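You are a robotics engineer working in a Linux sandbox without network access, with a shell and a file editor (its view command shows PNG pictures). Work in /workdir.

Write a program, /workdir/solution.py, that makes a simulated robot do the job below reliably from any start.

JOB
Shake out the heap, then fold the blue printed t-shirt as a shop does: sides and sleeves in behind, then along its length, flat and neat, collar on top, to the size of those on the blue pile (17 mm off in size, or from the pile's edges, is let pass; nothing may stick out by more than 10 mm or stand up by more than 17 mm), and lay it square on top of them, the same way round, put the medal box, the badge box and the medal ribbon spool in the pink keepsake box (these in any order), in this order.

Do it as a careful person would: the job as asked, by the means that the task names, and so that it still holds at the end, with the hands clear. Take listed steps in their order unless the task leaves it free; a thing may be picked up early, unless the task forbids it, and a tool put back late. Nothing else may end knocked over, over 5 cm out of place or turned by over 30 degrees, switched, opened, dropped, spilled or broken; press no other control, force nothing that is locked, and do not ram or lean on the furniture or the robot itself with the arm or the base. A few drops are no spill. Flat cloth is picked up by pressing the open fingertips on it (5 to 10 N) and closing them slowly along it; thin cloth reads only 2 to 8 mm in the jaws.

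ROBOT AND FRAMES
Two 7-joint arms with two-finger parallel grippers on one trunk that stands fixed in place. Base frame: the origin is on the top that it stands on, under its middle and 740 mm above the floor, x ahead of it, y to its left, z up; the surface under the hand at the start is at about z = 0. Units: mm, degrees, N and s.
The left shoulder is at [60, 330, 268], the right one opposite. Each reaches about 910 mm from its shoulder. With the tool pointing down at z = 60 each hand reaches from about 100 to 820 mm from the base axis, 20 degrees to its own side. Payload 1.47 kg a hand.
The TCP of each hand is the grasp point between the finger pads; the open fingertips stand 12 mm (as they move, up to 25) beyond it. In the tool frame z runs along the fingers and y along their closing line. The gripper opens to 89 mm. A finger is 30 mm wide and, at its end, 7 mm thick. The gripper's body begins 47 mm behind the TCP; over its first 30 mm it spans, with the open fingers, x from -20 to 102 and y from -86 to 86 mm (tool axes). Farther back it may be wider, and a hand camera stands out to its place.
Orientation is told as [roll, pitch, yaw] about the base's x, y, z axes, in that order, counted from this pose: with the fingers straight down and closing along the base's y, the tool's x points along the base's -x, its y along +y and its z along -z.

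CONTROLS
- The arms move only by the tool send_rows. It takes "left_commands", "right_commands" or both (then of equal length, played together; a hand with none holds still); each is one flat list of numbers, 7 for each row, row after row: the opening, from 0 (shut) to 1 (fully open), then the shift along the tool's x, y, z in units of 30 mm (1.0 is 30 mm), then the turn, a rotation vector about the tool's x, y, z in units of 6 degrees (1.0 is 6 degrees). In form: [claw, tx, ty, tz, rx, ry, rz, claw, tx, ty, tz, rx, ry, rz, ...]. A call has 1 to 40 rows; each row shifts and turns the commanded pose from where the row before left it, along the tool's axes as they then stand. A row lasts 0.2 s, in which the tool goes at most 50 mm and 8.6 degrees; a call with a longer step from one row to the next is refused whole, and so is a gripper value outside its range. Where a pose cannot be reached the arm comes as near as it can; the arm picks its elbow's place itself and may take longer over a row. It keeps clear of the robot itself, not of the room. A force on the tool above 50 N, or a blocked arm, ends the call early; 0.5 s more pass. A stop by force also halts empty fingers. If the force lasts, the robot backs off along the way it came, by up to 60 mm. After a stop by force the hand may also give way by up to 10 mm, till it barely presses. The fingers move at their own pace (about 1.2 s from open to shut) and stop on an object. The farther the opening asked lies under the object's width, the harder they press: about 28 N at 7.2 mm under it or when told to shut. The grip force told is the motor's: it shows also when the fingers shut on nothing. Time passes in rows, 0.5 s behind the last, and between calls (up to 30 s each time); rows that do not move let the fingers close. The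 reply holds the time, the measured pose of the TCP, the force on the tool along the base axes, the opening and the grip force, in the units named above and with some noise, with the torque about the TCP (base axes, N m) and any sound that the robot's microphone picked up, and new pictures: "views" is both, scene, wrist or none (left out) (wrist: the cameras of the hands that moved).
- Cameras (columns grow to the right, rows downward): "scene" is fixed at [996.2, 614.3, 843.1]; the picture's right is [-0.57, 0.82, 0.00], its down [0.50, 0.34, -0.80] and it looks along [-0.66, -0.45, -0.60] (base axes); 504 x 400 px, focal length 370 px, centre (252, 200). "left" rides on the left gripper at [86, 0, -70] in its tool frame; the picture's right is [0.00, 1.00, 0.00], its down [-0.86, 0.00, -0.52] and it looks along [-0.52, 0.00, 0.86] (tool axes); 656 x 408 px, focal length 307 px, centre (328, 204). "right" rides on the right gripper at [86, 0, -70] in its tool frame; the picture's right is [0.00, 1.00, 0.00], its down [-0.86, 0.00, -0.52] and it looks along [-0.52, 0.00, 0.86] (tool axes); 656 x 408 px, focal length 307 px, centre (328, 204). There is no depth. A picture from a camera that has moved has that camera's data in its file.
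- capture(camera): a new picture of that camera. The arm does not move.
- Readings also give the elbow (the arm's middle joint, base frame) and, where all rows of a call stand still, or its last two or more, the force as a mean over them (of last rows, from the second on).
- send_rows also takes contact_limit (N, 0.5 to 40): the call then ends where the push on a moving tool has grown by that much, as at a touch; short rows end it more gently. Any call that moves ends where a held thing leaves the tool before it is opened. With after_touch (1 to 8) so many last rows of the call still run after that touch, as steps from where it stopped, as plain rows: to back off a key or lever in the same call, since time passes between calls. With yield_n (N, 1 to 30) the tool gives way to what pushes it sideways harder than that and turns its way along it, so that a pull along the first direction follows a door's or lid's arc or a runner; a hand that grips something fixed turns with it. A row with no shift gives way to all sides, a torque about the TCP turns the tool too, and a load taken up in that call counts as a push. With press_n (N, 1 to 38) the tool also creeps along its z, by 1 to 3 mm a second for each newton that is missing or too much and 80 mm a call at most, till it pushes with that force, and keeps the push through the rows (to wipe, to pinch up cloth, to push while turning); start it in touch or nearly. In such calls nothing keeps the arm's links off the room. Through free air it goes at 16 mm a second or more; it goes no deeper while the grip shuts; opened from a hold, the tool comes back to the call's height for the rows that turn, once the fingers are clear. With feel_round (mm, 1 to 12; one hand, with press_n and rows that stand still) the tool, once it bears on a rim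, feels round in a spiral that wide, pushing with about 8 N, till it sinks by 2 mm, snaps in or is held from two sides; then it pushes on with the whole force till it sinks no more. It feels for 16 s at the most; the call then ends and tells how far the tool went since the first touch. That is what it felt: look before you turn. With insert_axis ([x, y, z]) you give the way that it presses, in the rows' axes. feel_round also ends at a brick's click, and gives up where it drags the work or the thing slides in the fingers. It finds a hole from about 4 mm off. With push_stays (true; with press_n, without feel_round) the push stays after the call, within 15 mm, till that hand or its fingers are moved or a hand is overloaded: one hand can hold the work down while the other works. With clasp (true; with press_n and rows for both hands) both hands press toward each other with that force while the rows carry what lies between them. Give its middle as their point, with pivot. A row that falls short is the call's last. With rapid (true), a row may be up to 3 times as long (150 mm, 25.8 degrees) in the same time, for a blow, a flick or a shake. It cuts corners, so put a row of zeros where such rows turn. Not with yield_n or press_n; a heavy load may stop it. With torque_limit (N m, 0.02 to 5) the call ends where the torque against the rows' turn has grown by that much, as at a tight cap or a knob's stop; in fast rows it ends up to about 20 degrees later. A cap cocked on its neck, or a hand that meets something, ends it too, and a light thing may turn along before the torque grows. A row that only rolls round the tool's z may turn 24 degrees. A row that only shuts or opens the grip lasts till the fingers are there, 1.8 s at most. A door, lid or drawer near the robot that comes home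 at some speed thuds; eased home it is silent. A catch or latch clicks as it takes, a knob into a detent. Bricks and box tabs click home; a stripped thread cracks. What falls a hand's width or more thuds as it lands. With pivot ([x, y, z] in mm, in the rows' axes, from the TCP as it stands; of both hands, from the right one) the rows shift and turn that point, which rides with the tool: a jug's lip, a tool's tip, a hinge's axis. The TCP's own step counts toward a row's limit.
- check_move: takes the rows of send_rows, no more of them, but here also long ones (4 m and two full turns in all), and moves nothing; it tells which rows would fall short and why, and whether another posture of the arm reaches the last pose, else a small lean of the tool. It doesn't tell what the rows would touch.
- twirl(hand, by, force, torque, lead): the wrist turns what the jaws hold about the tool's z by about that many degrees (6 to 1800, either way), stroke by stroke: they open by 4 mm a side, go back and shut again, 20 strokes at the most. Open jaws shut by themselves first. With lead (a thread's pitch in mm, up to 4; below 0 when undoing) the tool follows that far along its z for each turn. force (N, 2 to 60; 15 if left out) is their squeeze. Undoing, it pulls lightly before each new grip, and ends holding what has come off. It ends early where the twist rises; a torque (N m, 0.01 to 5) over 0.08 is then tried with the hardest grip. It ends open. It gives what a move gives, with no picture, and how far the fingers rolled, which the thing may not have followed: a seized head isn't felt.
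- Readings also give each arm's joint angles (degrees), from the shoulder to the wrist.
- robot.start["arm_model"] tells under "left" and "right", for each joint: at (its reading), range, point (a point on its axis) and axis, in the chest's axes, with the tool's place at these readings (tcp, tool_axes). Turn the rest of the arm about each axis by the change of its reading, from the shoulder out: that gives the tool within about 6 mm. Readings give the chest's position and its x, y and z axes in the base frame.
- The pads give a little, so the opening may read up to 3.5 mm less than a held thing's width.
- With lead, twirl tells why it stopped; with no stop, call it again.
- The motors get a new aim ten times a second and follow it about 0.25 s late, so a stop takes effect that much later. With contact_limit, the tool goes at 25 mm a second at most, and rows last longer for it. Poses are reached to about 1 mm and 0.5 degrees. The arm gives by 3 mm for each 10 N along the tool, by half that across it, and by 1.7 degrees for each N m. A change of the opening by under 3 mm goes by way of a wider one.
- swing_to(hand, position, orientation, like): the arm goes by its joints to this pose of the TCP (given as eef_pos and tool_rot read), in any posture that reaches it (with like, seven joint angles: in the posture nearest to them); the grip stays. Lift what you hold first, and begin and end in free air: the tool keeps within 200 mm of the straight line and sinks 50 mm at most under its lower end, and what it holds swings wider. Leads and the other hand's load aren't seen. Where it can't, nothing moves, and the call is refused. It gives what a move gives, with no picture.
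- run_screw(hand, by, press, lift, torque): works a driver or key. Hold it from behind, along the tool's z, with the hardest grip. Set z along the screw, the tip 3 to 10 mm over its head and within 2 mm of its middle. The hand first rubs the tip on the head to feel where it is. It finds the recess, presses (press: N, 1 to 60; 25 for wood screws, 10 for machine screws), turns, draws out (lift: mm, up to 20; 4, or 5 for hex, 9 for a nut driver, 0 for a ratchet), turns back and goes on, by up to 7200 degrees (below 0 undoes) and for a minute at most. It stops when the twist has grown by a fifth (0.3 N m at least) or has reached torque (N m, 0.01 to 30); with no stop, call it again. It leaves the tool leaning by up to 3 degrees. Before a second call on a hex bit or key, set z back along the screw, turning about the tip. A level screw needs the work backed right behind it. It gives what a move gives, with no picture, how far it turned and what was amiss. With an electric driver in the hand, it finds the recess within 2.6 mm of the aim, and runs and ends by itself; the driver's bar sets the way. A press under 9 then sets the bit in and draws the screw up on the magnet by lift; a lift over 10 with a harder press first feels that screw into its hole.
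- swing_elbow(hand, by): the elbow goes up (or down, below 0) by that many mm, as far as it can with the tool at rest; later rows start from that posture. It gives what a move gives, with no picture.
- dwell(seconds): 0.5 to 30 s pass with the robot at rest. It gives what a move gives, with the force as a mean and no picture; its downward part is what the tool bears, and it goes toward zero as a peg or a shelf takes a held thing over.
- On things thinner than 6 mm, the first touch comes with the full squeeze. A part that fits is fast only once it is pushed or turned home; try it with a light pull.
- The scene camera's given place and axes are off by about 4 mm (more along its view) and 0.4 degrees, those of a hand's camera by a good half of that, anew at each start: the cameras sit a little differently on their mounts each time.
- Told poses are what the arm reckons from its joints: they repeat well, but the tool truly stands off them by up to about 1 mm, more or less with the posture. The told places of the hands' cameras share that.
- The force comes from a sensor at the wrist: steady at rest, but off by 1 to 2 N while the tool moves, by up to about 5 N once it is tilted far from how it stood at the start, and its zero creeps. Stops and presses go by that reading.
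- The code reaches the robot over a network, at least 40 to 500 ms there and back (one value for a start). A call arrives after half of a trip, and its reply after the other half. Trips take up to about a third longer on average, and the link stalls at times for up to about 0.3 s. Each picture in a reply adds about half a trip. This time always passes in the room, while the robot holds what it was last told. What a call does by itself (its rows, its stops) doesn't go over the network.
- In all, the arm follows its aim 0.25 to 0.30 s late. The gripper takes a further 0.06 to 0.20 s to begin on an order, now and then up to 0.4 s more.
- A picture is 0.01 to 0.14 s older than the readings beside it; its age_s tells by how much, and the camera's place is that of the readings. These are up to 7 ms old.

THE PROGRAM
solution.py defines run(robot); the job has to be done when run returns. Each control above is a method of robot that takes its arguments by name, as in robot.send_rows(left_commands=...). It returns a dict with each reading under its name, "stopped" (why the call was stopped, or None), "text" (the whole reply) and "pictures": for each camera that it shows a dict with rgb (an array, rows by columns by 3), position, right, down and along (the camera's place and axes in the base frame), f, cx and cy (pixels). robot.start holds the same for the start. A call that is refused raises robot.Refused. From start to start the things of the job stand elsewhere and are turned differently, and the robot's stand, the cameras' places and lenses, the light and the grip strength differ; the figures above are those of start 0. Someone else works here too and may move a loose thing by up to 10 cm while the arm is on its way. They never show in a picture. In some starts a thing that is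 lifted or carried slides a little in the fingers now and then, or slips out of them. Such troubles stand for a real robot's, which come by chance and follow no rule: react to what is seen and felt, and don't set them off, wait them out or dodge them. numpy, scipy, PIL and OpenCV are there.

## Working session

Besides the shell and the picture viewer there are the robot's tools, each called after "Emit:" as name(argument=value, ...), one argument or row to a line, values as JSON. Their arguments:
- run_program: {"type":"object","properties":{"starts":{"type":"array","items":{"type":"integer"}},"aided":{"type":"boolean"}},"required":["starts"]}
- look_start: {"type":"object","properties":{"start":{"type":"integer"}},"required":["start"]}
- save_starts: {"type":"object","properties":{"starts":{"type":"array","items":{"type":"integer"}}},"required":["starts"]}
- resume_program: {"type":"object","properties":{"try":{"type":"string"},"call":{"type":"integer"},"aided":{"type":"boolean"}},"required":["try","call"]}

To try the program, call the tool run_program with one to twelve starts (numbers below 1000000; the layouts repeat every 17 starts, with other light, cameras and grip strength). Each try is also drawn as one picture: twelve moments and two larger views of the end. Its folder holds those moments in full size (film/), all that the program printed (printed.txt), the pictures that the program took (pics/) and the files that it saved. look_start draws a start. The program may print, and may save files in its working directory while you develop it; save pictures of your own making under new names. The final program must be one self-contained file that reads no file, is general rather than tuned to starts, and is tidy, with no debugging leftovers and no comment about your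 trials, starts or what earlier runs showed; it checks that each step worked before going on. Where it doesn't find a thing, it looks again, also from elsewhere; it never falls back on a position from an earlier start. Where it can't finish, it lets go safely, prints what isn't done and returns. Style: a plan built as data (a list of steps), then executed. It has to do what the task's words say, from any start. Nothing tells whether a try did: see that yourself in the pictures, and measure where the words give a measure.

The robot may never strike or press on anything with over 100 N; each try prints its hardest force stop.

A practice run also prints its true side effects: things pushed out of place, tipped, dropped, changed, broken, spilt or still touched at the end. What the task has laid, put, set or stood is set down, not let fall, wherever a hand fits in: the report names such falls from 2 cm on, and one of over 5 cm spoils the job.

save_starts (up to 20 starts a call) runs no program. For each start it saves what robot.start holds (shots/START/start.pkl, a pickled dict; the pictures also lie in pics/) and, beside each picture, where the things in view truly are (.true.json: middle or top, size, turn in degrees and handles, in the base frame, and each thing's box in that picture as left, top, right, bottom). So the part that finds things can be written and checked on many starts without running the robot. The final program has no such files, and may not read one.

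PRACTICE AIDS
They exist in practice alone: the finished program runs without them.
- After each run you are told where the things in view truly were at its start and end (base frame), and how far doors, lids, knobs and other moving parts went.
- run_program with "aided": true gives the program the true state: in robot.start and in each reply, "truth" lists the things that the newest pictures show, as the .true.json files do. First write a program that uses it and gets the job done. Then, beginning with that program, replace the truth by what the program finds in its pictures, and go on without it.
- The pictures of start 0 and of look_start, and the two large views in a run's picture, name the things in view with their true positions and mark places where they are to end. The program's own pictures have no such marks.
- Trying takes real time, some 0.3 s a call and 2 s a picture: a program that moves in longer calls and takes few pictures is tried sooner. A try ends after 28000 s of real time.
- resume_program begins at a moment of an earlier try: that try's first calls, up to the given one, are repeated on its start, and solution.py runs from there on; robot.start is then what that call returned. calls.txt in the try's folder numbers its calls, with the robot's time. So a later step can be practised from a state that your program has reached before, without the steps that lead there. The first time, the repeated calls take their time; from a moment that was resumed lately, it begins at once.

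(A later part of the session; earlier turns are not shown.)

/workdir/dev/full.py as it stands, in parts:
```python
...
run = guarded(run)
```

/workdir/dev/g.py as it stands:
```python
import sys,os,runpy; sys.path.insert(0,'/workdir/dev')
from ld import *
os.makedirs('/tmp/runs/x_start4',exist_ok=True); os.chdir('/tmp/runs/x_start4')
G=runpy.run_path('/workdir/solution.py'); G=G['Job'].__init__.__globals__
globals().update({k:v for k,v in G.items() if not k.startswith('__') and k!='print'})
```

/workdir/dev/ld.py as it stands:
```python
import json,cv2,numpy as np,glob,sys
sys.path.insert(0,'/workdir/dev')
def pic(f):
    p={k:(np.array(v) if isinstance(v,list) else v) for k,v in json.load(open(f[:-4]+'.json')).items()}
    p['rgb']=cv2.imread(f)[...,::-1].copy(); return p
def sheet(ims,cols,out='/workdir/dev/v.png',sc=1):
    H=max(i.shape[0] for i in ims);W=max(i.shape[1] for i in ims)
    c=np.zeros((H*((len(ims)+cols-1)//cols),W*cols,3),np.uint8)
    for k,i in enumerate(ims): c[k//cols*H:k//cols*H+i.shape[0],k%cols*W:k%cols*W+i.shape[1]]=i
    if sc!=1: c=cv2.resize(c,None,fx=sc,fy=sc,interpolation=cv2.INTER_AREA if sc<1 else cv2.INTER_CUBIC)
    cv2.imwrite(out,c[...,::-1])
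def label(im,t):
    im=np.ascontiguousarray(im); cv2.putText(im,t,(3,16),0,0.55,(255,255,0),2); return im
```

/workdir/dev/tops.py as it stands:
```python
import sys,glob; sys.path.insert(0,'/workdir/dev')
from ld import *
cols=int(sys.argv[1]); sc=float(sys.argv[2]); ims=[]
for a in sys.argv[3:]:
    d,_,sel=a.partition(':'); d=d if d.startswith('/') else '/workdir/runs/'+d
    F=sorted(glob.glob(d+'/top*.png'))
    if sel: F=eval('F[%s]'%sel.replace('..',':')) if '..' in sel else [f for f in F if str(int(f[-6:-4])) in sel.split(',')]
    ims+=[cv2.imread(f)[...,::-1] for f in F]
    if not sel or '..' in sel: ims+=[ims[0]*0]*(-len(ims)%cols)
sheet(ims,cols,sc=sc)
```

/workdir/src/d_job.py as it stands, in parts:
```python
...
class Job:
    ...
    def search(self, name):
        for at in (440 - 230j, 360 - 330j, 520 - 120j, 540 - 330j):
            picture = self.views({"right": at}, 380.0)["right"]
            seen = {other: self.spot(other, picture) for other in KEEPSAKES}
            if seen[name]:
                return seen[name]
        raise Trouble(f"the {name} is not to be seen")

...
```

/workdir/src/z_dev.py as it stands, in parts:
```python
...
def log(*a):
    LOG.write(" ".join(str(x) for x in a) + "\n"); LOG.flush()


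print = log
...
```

View /workdir/dev/v.png

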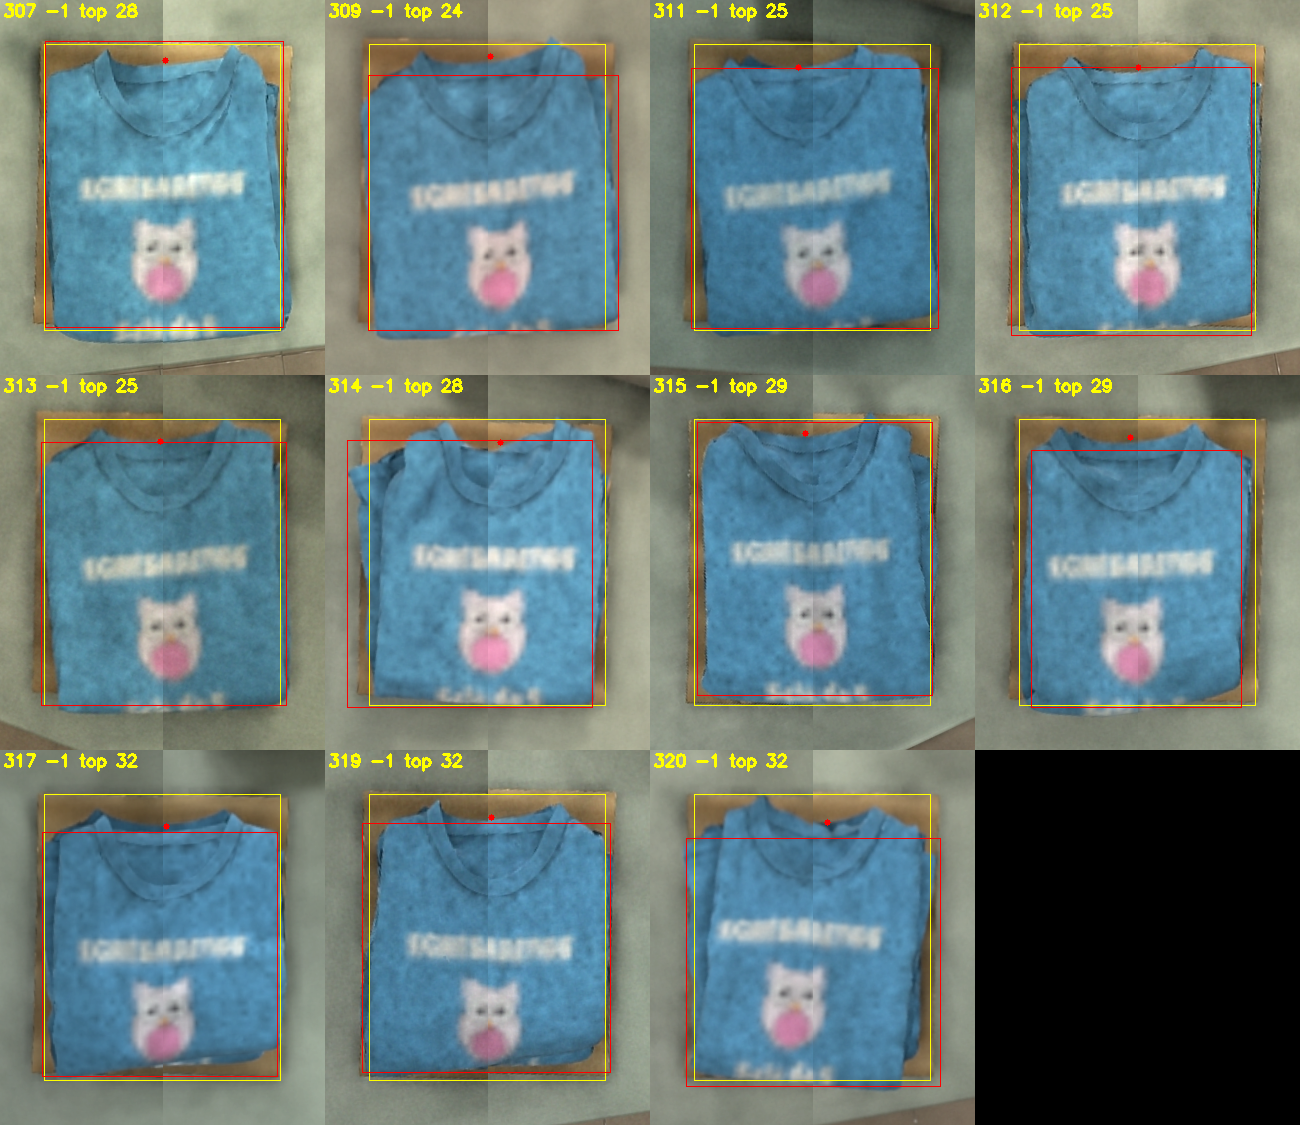

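```bash
cd /workdir; ls runs/030_start317/pics | tail -3; head -3 runs/030_start317/calls.txt; python3 - <<'EOF'
import re,glob,numpy as np
for d in sorted(glob.glob('runs/027*')+glob.glob('runs/030*')):
    L=open(d+'/log.txt').read()
    m=re.search(r'ONPILE call \d+ ends \[(-?\d+),(-?\d+)\].*?letters \[(-?\d+),(-?\d+)\].*\nSTEREO \d+ \[(\d+),(\d+)\] (-?\d+)',L)
    if not m: continue
    c,f,lx,ly,x,y,h=map(int,m.groups()); at=complex(x,y); way=np.exp(1j*np.radians(h))
    S=re.findall(r'#(\d+) stack:\d+ t(\d+) w\d+ \|l \[(.*?)\] F\S+ g(\S+) j\[(.*?)\] \|r \[(.*?)\] F\S+ g(\S+) j\[(.*?)\]',L)[-3:]
    T={int(l.split()[0].strip(':.')):l for l in open(d+'/calls.txt') if l.split() and l.split()[0].strip(':.').isdigit()}
    own=lambda s:(complex(*eval(s)[:2])-at)/way
    t=[float(re.findall(r'(\d+\.\d+)',T[int(s[0])])[0]) for s in S]
    print(d[14:],'yaw',h,'fold',f,'let',lx,'| far %.0f'%(110+(own(S[0][2])+own(S[0][5])).real/2),'z',eval(S[0][2])[2],'end %.0f'%((own(S[1][2])+own(S[1][5])).real/2),'dt %.1f'%(t[1]-t[0]),'g',S[1][3],S[1][6],'L',S[0][4],'>',S[1][4],'R',S[0][7],'>',S[1][7])
EOF
```

```text
254_left.png
254_right.json
254_right.png
1 3.5 s send_rows
2 6.4 s send_rows
3 7.7 s send_rows
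204 yaw 8 fold 125 let 18 | far 54 z 266 end -50 dt 3.8 g 7.2 8.3 L -124,50,121,130,120,-47,-58 > -95,45,84,126,115,-43,-56 R 105,74,-68,82,18,-13,146 > 88,74,-45,56,15,26,149
206 yaw 11 fold 122 let 23 | far 73 z 269 end -56 dt 3.2 g 5.2 4.3 L 124,33,-152,150,58,32,30 > 110,5,-132,153,40,14,42 R 103,71,-66,84,19,-14,140 > 86,71,-43,56,20,36,141
211 yaw 21 fold 128 let 25 | far 55 z 261 end -46 dt 3.5 g 8.1 5.6 L 138,39,-157,160,43,22,57 > 120,6,-139,156,27,10,68 R 102,68,-62,89,21,-18,134 > 74,64,-25,58,12,32,126
212 yaw 10 fold 122 let 18 | far 44 z 277 end -63 dt 2.7 g 6.4 5.1 L 115,36,-156,150,58,42,20 > 105,3,-135,151,40,16,33 R 105,69,-63,82,20,-13,139 > 90,75,-48,55,27,28,141
215 yaw -3 fold 99 let 25 | far 81 z 262 end -47 dt 2.7 g 8.1 6.9 L 129,34,-156,152,60,40,18 > 122,8,-141,154,47,19,25 R 108,62,-67,73,4,38,163 > 84,63,-37,58,21,51,150
216 yaw 15 fold 124 let 23 | far 62 z 259 end -45 dt 3.5 g 8.1 7.1 L 137,31,-154,154,49,20,47 > 119,0,-137,151,21,10,67 R 101,70,-65,88,17,-17,140 > 76,66,-30,57,11,32,134
219 yaw 7 fold 127 let 15 | far 67 z 260 end -48 dt 3.0 g 7.4 6.2 L 120,31,-154,149,61,36,18 > 109,1,-136,149,36,16,36 R 103,72,-66,82,15,-13,147 > 89,75,-48,56,20,28,147
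220 yaw 29 fold 125 let 20 | far 46 z 271 end -57 dt 3.3 g 7.7 5.6 L 131,49,-144,160,43,27,72 > 108,13,-118,158,36,10,76 R 101,65,-59,91,24,-22,125 > 64,60,-13,59,8,35,114
221 yaw 8 fold 122 let 23 | far 53 z 268 end -55 dt 2.9 g 7.6 4.8 L 118,34,-155,150,60,39,20 > 107,2,-135,150,38,16,35 R 105,74,-69,82,17,-12,147 > 86,72,-42,55,23,28,141
307 yaw -7 fold 118 let 5 | far 82 z 255 end -43 dt 2.8 g 8.4 8.8 L 126,18,-151,140,59,35,14 > 124,-7,-144,142,26,17,37 R 98,61,-60,76,9,18,155 > 78,67,-35,54,21,39,150
309 yaw -1 fold 124 let 21 | far 81 z 248 end -38 dt 2.7 g 8.8 8.0 L 122,20,-152,143,61,34,13 > 120,-5,-145,143,29,17,36 R 100,74,-66,80,12,-10,153 > 82,71,-39,55,26,28,142
311 yaw 4 fold 118 let 15 | far 40 z 268 end -58 dt 2.9 g 6.0 6.0 L 117,29,-154,146,60,40,16 > 111,-4,-140,145,29,16,39 R 103,73,-68,80,14,-11,150 > 84,74,-41,55,15,22,149
312 yaw -11 fold 112 let 13 | far 83 z 268 end -54 dt 2.7 g 8.5 6.3 L 125,21,-151,140,59,40,13 > 113,-4,-134,145,30,19,31 R 100,59,-62,72,10,31,158 > 83,67,-40,56,22,46,156
313 yaw 21 fold 120 let 15 | far 53 z 276 end -64 dt 3.9 g 6.4 4.0 L 126,45,-148,157,53,31,49 > 115,11,-131,158,44,12,54 R 104,69,-65,89,22,-18,134 > 74,63,-23,57,13,38,125
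314 yaw 9 fold 114 let 7 | far 39 z 255 end -47 dt 2.9 g 8.0 4.8 L 116,36,-157,153,61,40,16 > 107,1,-138,149,36,16,35 R 104,70,-63,82,14,-12,146 > 88,77,-46,55,19,20,146
315 yaw -25 fold 116 let 7 | far 68 z 92 end -113 dt 2.4 g 30.0 29.5 L -84,67,86,104,117,-61,-99 > -98,66,89,113,119,-61,-104 R 88,72,-44,54,30,32,169 > 92,74,-46,52,29,36,176
316 yaw -7 fold 118 let 15 | far 83 z 262 end -48 dt 2.7 g 7.0 7.4 L 127,28,-154,147,61,40,14 > 115,3,-135,150,42,19,25 R 105,61,-66,72,13,36,156 > 84,66,-42,55,26,52,151
317 yaw -4 fold 99 let 19 | far 82 z 266 end -54 dt 2.7 g 7.7 6.4 L 127,34,-155,151,61,41,16 > 120,8,-140,154,49,20,22 R 106,58,-63,74,8,36,157 > 85,64,-38,57,22,52,150
319 yaw -9 fold 98 let 21 | far 83 z 270 end -56 dt 2.6 g 5.6 4.9 L 119,19,-152,138,58,42,10 > 118,-4,-145,143,32,21,25 R 100,63,-62,74,12,15,155 > 80,67,-33,55,26,35,150
320 yaw -10 fold 114 let 4 | far 81 z 251 end -39 dt 3.7 g 8.3 6.5 L 116,12,-152,134,57,41,5 > 120,-11,-149,136,24,22,28 R 92,68,-54,72,13,-8,149 > 71,69,-17,55,19,16,147
```

```bash
cd /workdir/dev; python3 t17.py 4 0 030_start307 030_start309 030_start311 030_start312 030_start313 030_start314 030_start315 030_start316 030_start317 030_start319 030_start320
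```

```text
(no output)
```

View /workdir/dev/v.png

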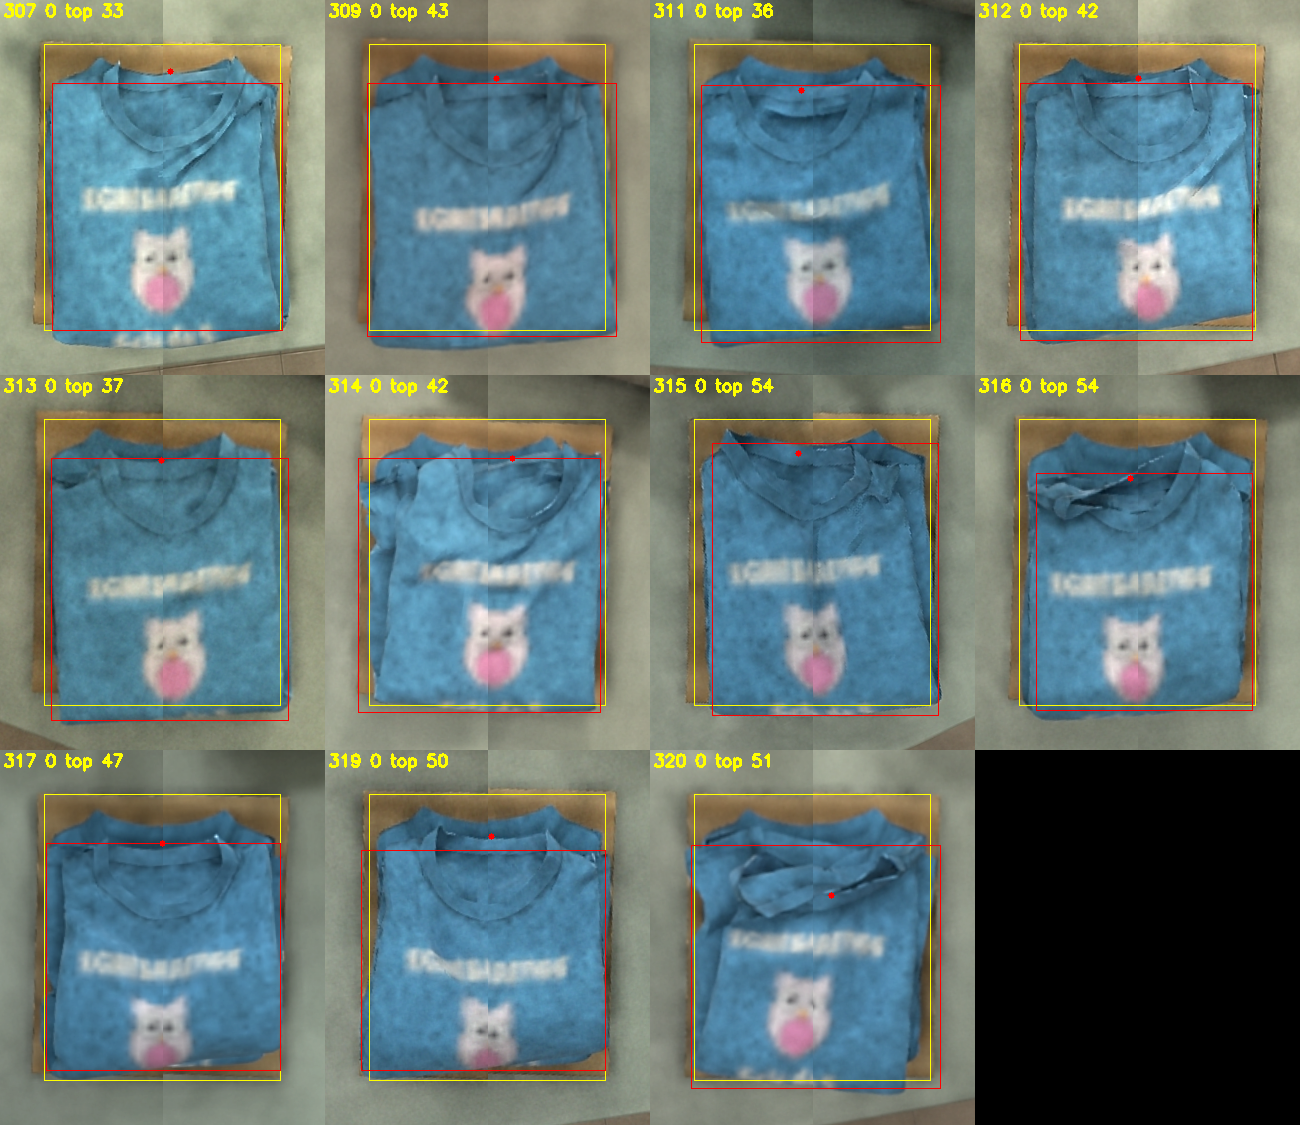

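```bash
cd /workdir; for s in 314 320 315 316 307; do grep -E "^(LOOK|PINCH fold|PINCH take_c|HEM|BLOCK)|pinch:" runs/030_start$s/log.txt | sed -n '/PINCH fold_side/,/PINCH take_off/p' | grep -E "^(PINCH|HEM|BLOCK)|pinch:99[0-9]|pinch:10" | sed 's/ j\[[^]]*\]//g; s/F\[[^]]*\]//g' | cut -c1-140 | awk '!/pinch:/ || /4[0-9]\] +g[0-9]\.|5[0-9]\] +g[0-9]\./' | tail -13; echo; done; python3 - <<'EOF'
import glob,re,subprocess
a=[]
for s in (314,320,315,316):
    L=open(f'runs/030_start{s}/log.txt').read().split('STEP fold one side')[1].split('STEP draw its')[0]
    n=re.findall(r'LOOK (\d+)',L); a.append(f'030_start{s}:'+','.join(n[:3]+n[-1:]))
subprocess.run(['python3','dev/tops.py','4','1.1']+a)
EOF
```

```text
PINCH fold_side r [231,168] z2 spin 2 lean 0 own [139,408] l [532,225] z2 spin 2 lean 0 own [186,105]
  #122 pinch:1002 t346 w4184 |l [532,206,40]  g6.0 |r [233,151,39]  g3.6 
PINCH fold_side l [240,-119] z2 spin 2 lean 0 own [-146,408] r [555,-176] z2 spin 2 lean 0 own [-216,95]
  #129 pinch:1002 t364 w4336 |l [238,-103,41]  g2.4 |r [554,-159,39]  g3.2 
BLOCK [427,32] -179 426 177 beyond 16 widths [170,172,181,190]
PINCH fold_length l [225,92] z4 spin 91 lean 6 r [228,-36] z4 spin -89 lean 6
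  #134 pinch:1002 t380 w4479 |l [242,94,42]  g2.8 |r [245,-38,40]  g4.0 
BLOCK [522,27] 179 234 189 beyond 4 widths [169,193,190,188]
HEM 49.0
HEM 79.0
PINCH take_corners l [595,92] z2 spin 89 lean 4 r [584,-39] z3 spin -91 lean 10
  #141 pinch:1002 t400 w4634 |l [560,94,46]  g8.0 |r [558,-42,47]  g4.8 

PINCH fold_side r [292,253] z4 spin 2 lean 6 own [-181,105] l [596,229] z2 spin 2 lean 0 own [-146,408]
  #94 pinch:1002 t272 w2842 |l [595,215,39]  g2.5 |r [289,232,40]  g6.5 
PINCH fold_side l [286,-123] z4 spin 3 lean 6 own [196,85] r [606,-54] z2 spin 3 lean 0 own [141,408]
  #101 pinch:1002 t290 w3059 |l [282,-103,40]  g4.0 |r [605,-36,39]  g3.2 
BLOCK [408,74] 1 435 172 beyond 15 widths [164,168,174,186]
PINCH fold_length l [612,143] z4 spin 91 lean 6 r [615,15] z4 spin -89 lean 6
  #106 pinch:1002 t305 w3342 |l [594,147,40]  g4.3 |r [598,11,41]  g2.9 
BLOCK [305,74] 1 227 177 beyond 3 widths [178,182,178,172]
BLOCK [400,88] 173 229 181 beyond 3 widths [180,185,182,172]
HEM 75.0
HEM 57.0
PINCH take_corners l [477,145] z2 spin 83 lean 4 r [454,15] z3 spin -97 lean 9
  #118 pinch:1002 t344 w3954 |l [442,150,46]  g8.3 |r [426,15,47]  g7.2 

PINCH fold_side r [241,203] z2 spin -3 lean 0 own [141,408] l [538,271] z2 spin -3 lean 0 own [225,115]
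  #88 pinch:1002 t255 w2833 |l [537,255,40]  g4.0 |r [241,186,41]  g4.0 
PINCH fold_side l [225,-81] z2 spin -3 lean 0 own [-143,408] r [546,-125] z10 spin -3 lean 0 own [-169,85]
  #95 pinch:1002 t275 w3039 |l [224,-61,40]  g3.1 |r [546,-108,47]  g4.8 
BLOCK [427,53] 179 431 188 beyond 11 widths [175,180,192,202]
PINCH fold_length l [225,122] z4 spin 89 lean 6 r [222,-6] z4 spin -91 lean 6
  #100 pinch:1002 t289 w3286 |l [242,126,41]  g4.3 |r [239,-10,41]  g3.6 
BLOCK [524,50] 180 234 182 beyond 5 widths [176,184,180,190]
HEM 83.0
HEM 55.0
PINCH take_corners l [594,116] z2 spin 90 lean 5 r [593,-16] z3 spin -90 lean 9
  #106 pinch:1002 t309 w3641 |l [560,116,47]  g9.2 |r [560,-20,47]  g10.8 

PINCH fold_side r [292,305] z4 spin -3 lean 6 own [-216,105] l [591,215] z2 spin -3 lean 0 own [-140,408]
  #87 pinch:1002 t236 w2799 |l [590,197,40]  g3.1 |r [288,289,43]  g3.5 
PINCH fold_side l [300,-111] z4 spin -4 lean 6 own [204,135] r [578,-58] z2 spin -4 lean 0 own [131,408]
  #94 pinch:1002 t254 w3011 |l [298,-93,42]  g5.1 |r [578,-40,40]  g4.3 
BLOCK [397,84] -2 419 165 beyond 12 widths [164,164,166,178]
PINCH fold_length l [597,141] z4 spin 88 lean 6 r [592,13] z4 spin -92 lean 6
  #99 pinch:1002 t271 w3330 |l [579,144,41]  g3.5 |r [575,11,41]  g3.9 
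BLOCK [302,85] 0 227 172 beyond 9 widths [165,172,176,170]
BLOCK [412,97] -179 231 170 beyond 11 widths [161,170,174,168]
HEM 59.0
HEM 55.0
PINCH take_corners l [478,164] z2 spin 91 lean 6 r [477,32] z3 spin -89 lean 11
  #110 pinch:1002 t308 w4031 |l [456,164,47]  g7.4 |r [459,29,49]  g8.2 

PINCH fold_side r [354,289] z7 spin -5 lean 18 own [-206,125] l [630,200] z2 spin -5 lean 0 own [-142,408]
  #88 pinch:1002 t236 w2819 |l [630,183,41]  g4.4 |r [344,270,42]  g3.6 
PINCH fold_side l [294,-138] z4 spin -6 lean 6 own [225,105] r [604,-86] z2 spin -6 lean 0 own [144,408]
  #95 pinch:1002 t258 w3037 |l [294,-120,40]  g4.0 |r [605,-69,39]  g3.6 
BLOCK [428,74] -7 427 179 beyond 10 widths [179,173,180,190]
PINCH fold_length l [636,115] z4 spin 83 lean 6 r [621,-12] z4 spin -97 lean 6
  #100 pinch:1002 t272 w3290 |l [620,121,42]  g3.6 |r [603,-13,40]  g4.8 
BLOCK [331,85] -8 229 180 beyond 3 widths [179,184,182,182]
BLOCK [415,111] 179 233 182 beyond 4 widths [180,182,182,180]
HEM 63.0
HEM 75.0
PINCH take_corners l [487,176] z2 spin 88 lean 4 r [481,44] z3 spin -92 lean 9
  #112 pinch:1002 t314 w3953 |l [452,177,47]  g8.8 |r [449,41,48]  g8.8 
```

View /workdir/dev/v.png

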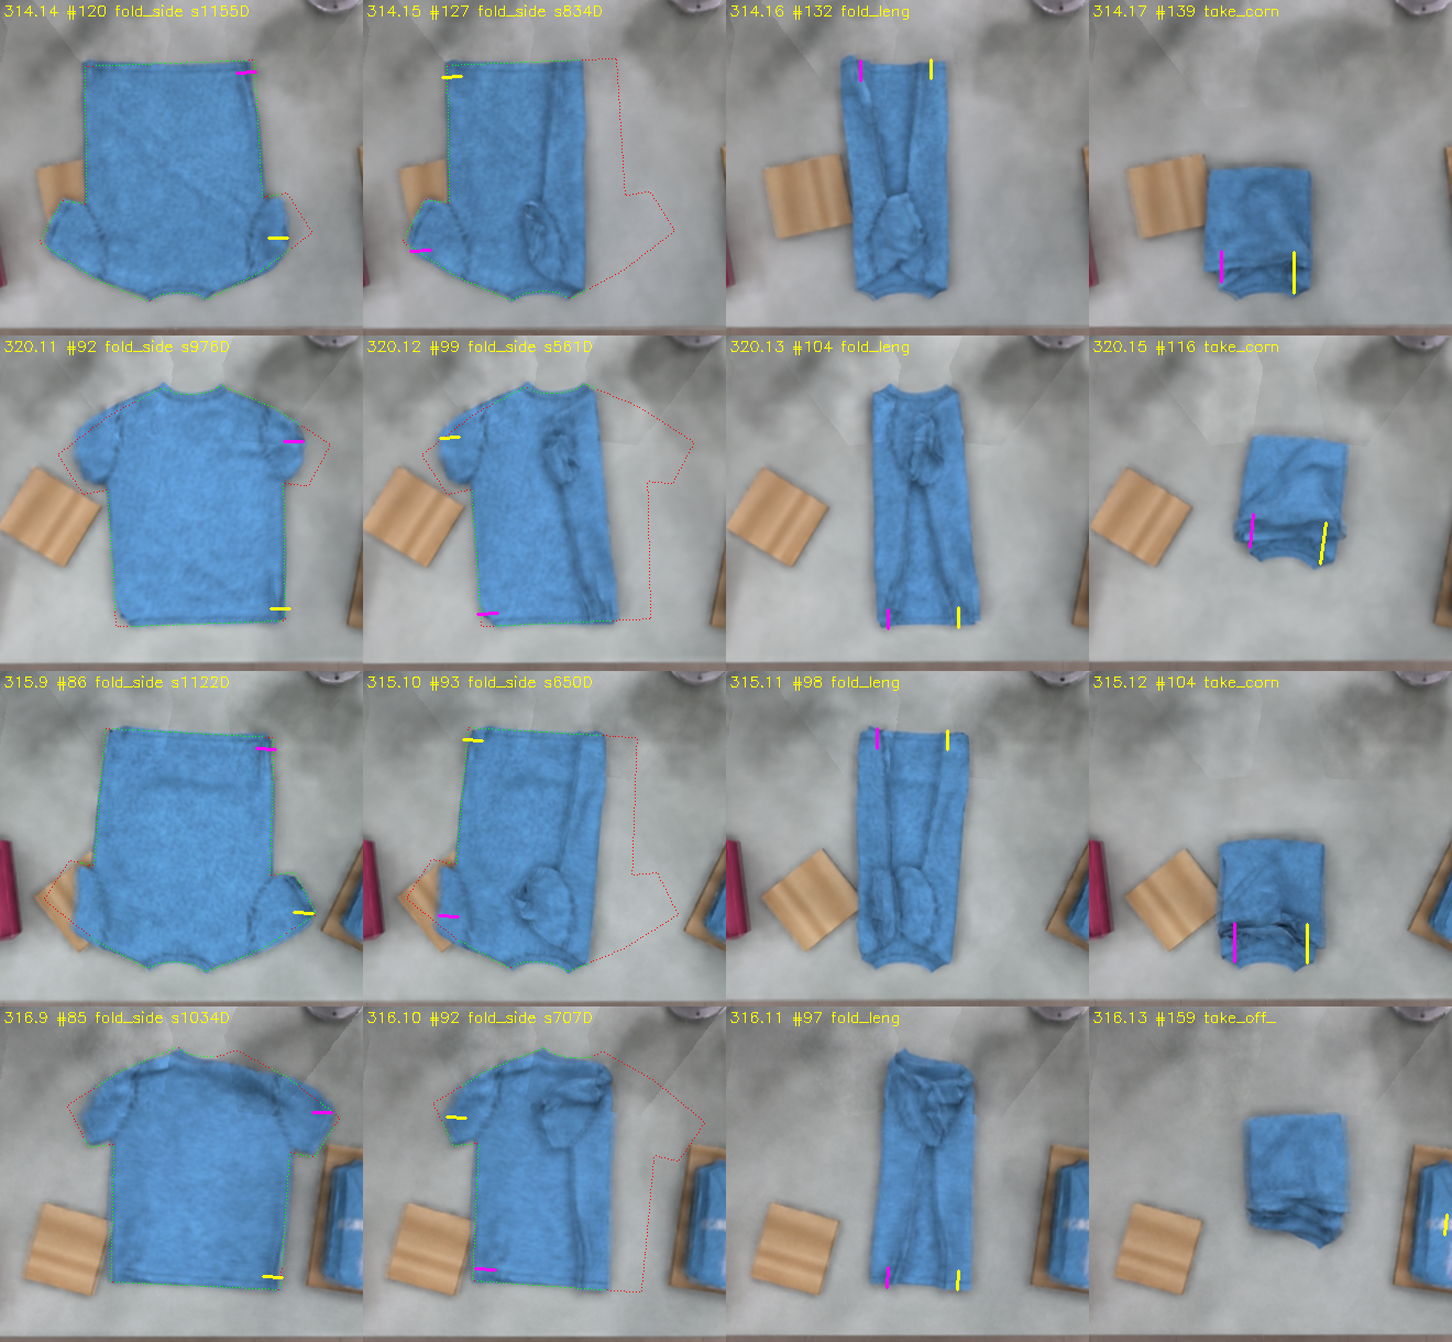

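```bash
cd /workdir; grep -E "^(LIE|PINCH)" runs/030_start310/log.txt | sed -n '6,$p' | sed -E 's/LIE \[\(([0-9]+), (-?[0-9]+)\)[^]]*\]/\1 \2/; s/ z[0-9]+ spin -?[0-9]+ lean [0-9]+//g; s/neck \S+ //' | cut -c1-130 | head -24; python3 dev/tops.py 6 0.75 030_start310:4,5,6,7,8,9,10,11,12,13,14,15; grep -h STEREO runs/030*/log.txt | awk '{print $3,$4}' | uniq | tr '\n' ' '; for d in runs/030*; do awk '/^PINCH take_corners/{f=1;n=0} f&&/pinch:/{n++} /stack:/{if(f)printf "%d ",n-1; f=0}' $d/log.txt; done
```

```text
693 -86 [194,86] down beyond 0 hem 412 ext [[165,165],[181,228],[155,158],[153,157],[148,155]]
PINCH draw_aside r [369,-69] own [165,165] l [609,-11] own [122,408]
929 -87 [201,-60] down beyond 0 hem 430 ext [[170,163],[180,239],[151,159],[142,160],[139,155]]
PINCH draw_aside l [307,160] own [-215,115] r [603,92] own [-136,408]
996 -86 [201,87] down beyond 0 hem 429 ext [[178,170],[191,234],[158,157],[155,150],[150,140]]
PINCH hang_from l [611,240] own [-127,419] r [622,-15] own [129,413]
681 -89 [187,94] down beyond 0 hem 428 ext [[178,168],[194,189],[158,158],[156,158],[151,155]]
PINCH draw_aside r [353,-79] own [174,165] l [596,-33] own [129,408]
1005 -88 [188,-44] down beyond 0 hem 433 ext [[181,168],[190,204],[157,159],[154,154],[154,156]]
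PINCH draw_aside l [327,143] own [-182,145] r [592,107] own [-138,408]
1044 -90 [182,107] down beyond 0 hem 432 ext [[184,175],[197,187],[160,160],[158,158],[154,154]]
PINCH draw_aside r [346,-69] own [175,165] l [590,-31] own [135,408]
885 -89 [185,60] down beyond 4 hem 432 ext [[181,172],[187,205],[154,158],[151,155],[145,153]]
PINCH hang_from l [596,194] own [-132,412] r [598,-72] own [134,412]
704 -90 [186,103] down beyond 0 hem 425 ext [[182,168],[196,194],[157,159],[156,158],[155,152]]
PINCH draw_aside r [308,-71] own [172,125] l [592,-38] own [135,408]
979 -90 [186,-37] down beyond 0 hem 431 ext [[184,169],[185,241],[158,160],[151,159],[139,151]]
PINCH draw_aside l [303,180] own [-218,115] r [595,93] own [-133,408]
1058 -89 [194,103] down beyond 0 hem 431 ext [[183,176],[191,227],[159,163],[157,159],[156,144]]
PINCH draw_aside r [350,-67] own [171,155] l [603,-32] own [136,408]
963 -89 [192,59] down beyond 0 hem 433 ext [[184,169],[185,234],[157,159],[149,159],[140,151]]
PINCH hang_from l [605,191] own [-130,414] r [609,-66] own [126,417]
675 -90 [188,103] down beyond 0 hem 427 ext [[183,170],[196,184],[157,159],[158,158],[153,152]]
PINCH draw_aside r [300,-71] own [173,115] l [594,-34] own [131,408]
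[537,414] -7 [517,455] -1 [522,477] 4 [525,401] -11 [505,441] 21 [483,495] 9 [505,452] -25 [497,397] -7 [478,401] -4 [518,443] -9 [526,479] -10 1 1 1 1 1 1 1 1 1 1 1 
```

View /workdir/dev/v.png

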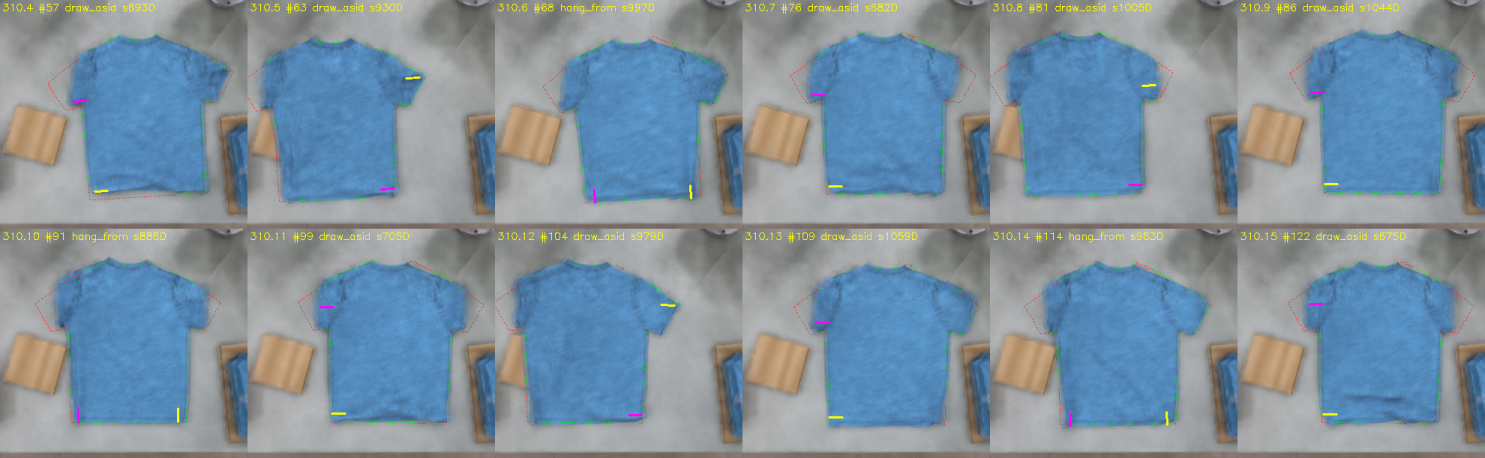

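```bash
cd /workdir && wc -c src/* && cat src/f_fold.py
```

```text
15198 src/a_rig.py
 8151 src/b_see.py
13748 src/c_shirt.py
11584 src/d_job.py
21549 src/e_open.py
11784 src/f_fold.py
 3777 src/g_plan.py
 6179 src/z_dev.py
91970 total

    # ------------------------------------------------------------ folding

    def arch(self, spots, inward, line, end_z):
        """Legs that carry pinched cloth over a fold line, which goes through the place `line`, and let it go."""
        legs, lean = [], -inward * FOLD_LEAN * (1 + 0.6 * min(0.0, inward.real))
        for angle in np.linspace(0, np.pi, 9)[1:]:
            leg = {}
            for hand, pose in spots.items():
                radius = ((line - pose.at) / inward).real
                z = max(pose.z + 12, ARCH * radius * np.sin(angle) + end_z * angle / np.pi)
                at = pose.at + inward * radius * (1 - np.cos(angle))
                leg[hand] = eased(hand, reach(hand, at, z, pose.spin, 0.0, pose.lean + lean * angle / np.pi))
            legs.append(leg)
        return legs + self.release_legs(legs[-1], 0.6 * inward, 20.0)

    def carry_over(self, held, inward, line, end_z):
        legs = self.arch(held, inward, line, end_z)
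        self.arms.move(*legs[:-3], pace=Pace(30, 8))
        if not all(self.holds(hand) for hand in held):
            raise Trouble("the cloth slipped from a hand")
        self.arms.move(*legs[-3:])

    def fold_side(self, hand):
        """Folds in the side, with its sleeve, that lies toward this hand."""
        cloth = self.look()
        lie = self.lie = cloth.follow(self.lie, (np.abs(RIM.real) < 85) | ~np.isin(np.sign(RIM.real), self.folded))
        if lie.score < 300:
            raise Trouble("the shirt no longer lies flat")
        side = SIDE[hand] * np.sign(lie.way.imag)
        inward, line = -side * lie.way, lie.place(side * FOLD_LINE)
        spots = self.side_hold(cloth, lie, side, (18.0, 8.0), lambda spots: self.arch(spots, inward, line, 14.0))
        self.pinch(spots, shift=inward, lift=12.0)
        held = self.arms.shifted(HANDS, up=-12.0)
        sleeve = min(HANDS, key=lambda hand: lie.own(held[hand].at).imag)
        droop = np.clip(lie.own(held[sleeve].at).imag - SLEEVE_TIP.imag, 0, 18)
        held[sleeve] = held[sleeve].but(at=held[sleeve].at - 1j * lie.way * droop)
        self.carry_over(held, inward, line, 14.0)
        self.folded.append(side)

    def measure(self, cloth, way, length, slack):
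        """Takes the folded shirt as a block that points about this way from its collar, and checks its size and edges."""
        self.packet = cloth.block(way)
        beyond = self.packet.distance(cloth.line).max()
        if max(abs(self.packet.length - length), abs(self.packet.width - PILE_SIZE[1]), beyond) > slack:
            raise Trouble(f"the folded shirt is {self.packet.length:.0f} by {self.packet.width:.0f} mm, and {beyond:.0f} mm stick out")
        return self.packet

    def end_pinch(self, hand, at, closing, gap):
        """The pose that pinches here with the camera on the hand's own side."""
        ways = [pose for _, pose in self.pinch_poses(hand, at, closing, 0, gap, self.floor(at))]
        if not ways:
            raise Trouble("the shirt's end cannot be pinched")
        return min(ways, key=lambda pose: abs(pose.spin - 90 * SIDE[hand]))

    def fold_length(self):
        """Folds the hem up to the shoulders."""
        strip = self.measure(self.look(8.0), 1j * self.lie.way, HEM_CORNER.imag, 30)
        leftward = 1j * strip.way * np.sign(strip.way.real)
        spots = {}
        for hand in HANDS:
            outward = SIDE[hand] * leftward
            pose = self.end_pinch(hand, strip.at + strip.way * (strip.length / 2 - 12) + 64 * outward, strip.way, PINCH_GAP)
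            spots[hand] = pose.but(lean=pose.lean - 6 * outward, z=pose.z + 1)
        self.pinch(spots, shift=-strip.way, lift=12.0)
        self.carry_over(self.arms.shifted(HANDS, up=-12.0), -strip.way, strip.at + strip.way * (LENGTH_LINE - strip.length / 2), 24.0)

    # ------------------------------------------------------------ onto the pile

    def slide(self, first, last, push):
        """Presses the open fingertips of the left hand on the cloth, and slides and turns it from one pose to the other."""
        arms = self.arms
        self.touch_down({"left": pressing(first)})
        arms.move({"rows": 4}, {"left": pressing(last), "rows": 3}, {"rows": 2}, pace=Pace(12, 7), press_n=push)
        arms.move(arms.shifted(["left"], up=90), {"rows": 2})
        arms.take_bearings("left")

    def turn_round(self):
        """Turns the folded shirt on the table till it lies the other way round than the pile, as it is laid over onto it."""
        way = self.packet.way
        for _ in range(4):
            cloth = self.look(10.0)
            packet = self.measure(cloth, way, PILE_SIZE[0], 30)
            swing = heading(-self.pile.way / packet.way)
            if abs(swing) < 32 and abs(packet.way.imag) < 0.4:
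                return cloth
            swing = 1.05 * heading(-1 / packet.way)
            spin = min(wrap(heading(packet.way), 90) + np.arange(-180, 181, 90),
                       key=lambda spin: max(twist("left", packet.at, spin), twist("left", TURNING_PLACE, spin + swing)))
            self.slide(reach("left", packet.at, 12.0, spin, STROKE), reach("left", TURNING_PLACE, 12.0, spin + swing, STROKE), 5.0)
            way = -1
        raise Trouble("the folded shirt would not be turned")

    def take_corners(self):
        """Pinches all layers at both corners of the open end: the outer fingers stand on the table and come to the inner."""
        cloth = self.turn_round()
        packet, spots, out = self.packet, {}, -self.packet.way
        own = (cloth.line - packet.at) / out
        inner = packet.length / 2 - min(82.0, max(cloth.hem_step(packet, CORNER_HOLD * side) for side in (1, -1)) + HEM_HOLD)
        for hand in HANDS:
            across = CORNER_HOLD * SIDE[hand]
            edge = np.median(own.real[(own.real > 0) & (np.abs(own.imag - across) < 14)]) - 3
            gap = np.clip(edge - inner, 36, 84)
            pose = self.end_pinch(hand, packet.at + out * complex(inner + gap / 2, across), out, gap)
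            spots[hand] = pose.but(lean=out * complex(-np.degrees(5 / gap), CORNER_LEAN[hand]),
                                   z=self.floor(pose.at) + 1.3 + abs(CORNER_LEAN[hand]) / 5)
        self.pinch(spots, shift=-out, lift=20.0, enough=ALL_LAYERS)

    def stack_legs(self, held):
        """The ways up from the table, along it, over to the pile, through a little swing and down onto the pile."""
        pile, packet = self.pile, self.packet
        middle, out = (held["left"].at + held["right"].at) / 2, -packet.way
        hang = packet.length / 2 + ((middle - packet.at) / out).real
        high = hang + 35

        def pair(at, z, way, pitch):
            return {hand: slanted(hand, at + (pose.at - middle) * way / out, z, way, CORNER_LEAN[hand], pitch) for hand, pose in held.items()}

        places = pile.at + pile.way * np.arange(100, 45, -1)
        right = places + (held["right"].at - middle) * pile.way / out
        far = places[np.argmin(np.maximum(np.abs(right - SHOULDER["right"]), LONGEST_REACH))]
        lift = [pair(middle - out * hang * back, z, out, 0.0) for back, z in ((0.12, 0.5 * hang), (0.45, 0.9 * hang), (0.5, high))]
        trail = [pair(complex(x, TURNING_PLACE.imag), z, 1, pitch)
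                 for x, z, pitch in ((640, high, 20.0), (615, 0.8 * hang, 25.0), (500, 0.4 * hang, 30.0), (400, 35.0, 30.0), (350, 25.0, 20.0))]
        lifted, ready = complex(440, TURNING_PLACE.imag), far - 110 * pile.way
        carry = [pair(lifted - back, z, 1, 30.0) for back, z in ((80, 0.5 * hang), (30, hang), (0, PILE_TOP + high))]
        carry += [pair(lifted + (ready - lifted) * share, PILE_TOP + high, pile.way ** share, 30 + 10 * share) for share in (0.3, 0.6)]
        poised = pair(far, PILE_TOP + high, pile.way, 40.0)
        swing = [{hand: pose.but(at=pose.at - back * pile.way, z=PILE_TOP + z) for hand, pose in poised.items()}
                 for back, z in ((110, high), (0, high), (15, 0.78 * hang), (60, 0.62 * hang))]
        end = pile.at + pile.way * (FOLD_LANDS - hang)
        down = [pair(end + (far - end) * back, PILE_TOP + z, pile.way, pitch) for back, z, pitch in ((0.25, 45, 30.0), (0, 18, 20.0))]
        return lift, trail, carry + [swing[0], {"rows": 4}], swing[1:], down

    def stack(self):
        """Lifts the folded shirt by its open end and trails it straight, then swings the fold out and draws it onto the pile."""
        arms = self.arms
        self.pile = self.find_pile(self.views({"left": self.pile.at - 30}, 400.0)["left"]) or self.pile
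        self.take_corners()
        lift, trail, carry, swing, down = self.stack_legs(arms.shifted(HANDS))
        self.on_pile = True
        arms.move(*lift, *trail, *carry, pace=Pace(30, 8))
        if not all(self.holds(hand) for hand in HANDS):
            raise Trouble("the folded shirt slipped from a hand")
        arms.move(*[{**leg, "pace": SHAKE} for leg in swing], *down, pace=SLOW)
        try:
            arms.move(*self.release_legs(down[-1], -self.pile.way, 30.0, LONG_RELEASE))
        except OutOfReach:
            arms.move(arms.shifted(HANDS, up=60.0, gap=30.0))

    def look_at_pile(self):
        self.arms.go_to({"right": self.aside("right")})
        self.relief = Relief([self.views({"left": self.pile.at - 20 + across}, 290.0)["left"] for across in (70j, -70j)], self.pile)
        return self.relief

    def on_top(self, own, height, gap=STROKE):
        """The left hand's pose at a place in the pile's own frame, its fingers closing across the pile."""
        return reach("left", self.pile.at + self.pile.way * own, PILE_TOP + height, heading(self.pile.way), gap)

    def draw_taut(self):
        """Draws the shirt's front, where it lies slack, till the collar lies over the collars below."""
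        for _ in range(2):
            letters, slant = self.look_at_pile().letters()
            slack = letters.real - LETTERING - COLLAR_LANDS
            if slack < 6:
                return
            first = self.on_top(letters - 42, 14)
            last = self.on_top(letters - 42 - slack + 1j * np.clip(slant - letters.imag / 2, -7, 7), 14)
            self.slide(first, last.but(spin=last.spin - slant / 2), 4.0)

    def pat(self, places, height, gap):
        pats = [pressing(self.on_top(own, height, gap)) for own in places]
        self.touch_down({"left": pats[0]})
        legs = [{"left": pat.but(z=pat.z + up), "rows": rows} for pat in pats for up, rows in ((36, 2), (0, 2), (0, 1), (36, 1))]
        self.arms.move(*legs[3:], {"left": pats[-1].but(z=PILE_TOP + 90)})

    def pat_flat(self):
        """Pats the shirt all over, and then where it still stands up."""
        self.pat([complex(along, across * sign) for along, sign in zip(np.linspace(92, -78, 6), (1, -1) * 3) for across in (28, -28)],
                 8.0, STROKE)
        for _ in range(3):
            place, height = self.look_at_pile().peak()
            if height < FLAT:
                return
            middle = complex(np.clip(place.real, -70, 70), np.clip(place.imag, -50, 50))
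            self.pat(middle + np.array([25 - 9j, 25 + 9j, 9j, -9j, -25 - 9j, -25 + 9j]), 6.0, 44.0)
        self.look_at_pile()

    def check_pile(self):
        (collar, fold), (right, left), (_, height) = self.relief.ends(), self.relief.sides(), self.relief.peak()
        edges = np.array([-collar, fold, left, -right]) - np.repeat(PILE_SIZE, 2) / 2
        slant = abs(self.relief.letters()[1])
        if max(np.abs(edges).max(), np.abs(edges.reshape(2, 2).sum(1)).max()) > LEEWAY or height > HIGHEST or slant > MOST_SLANT:
            raise Trouble(f"it is {fold - collar:.0f} by {left - right:.0f} mm, {height:.0f} mm high, turned by {slant:.0f} degrees "
                          f"and up to {np.abs(edges).max():.0f} mm off the pile's edges")
```

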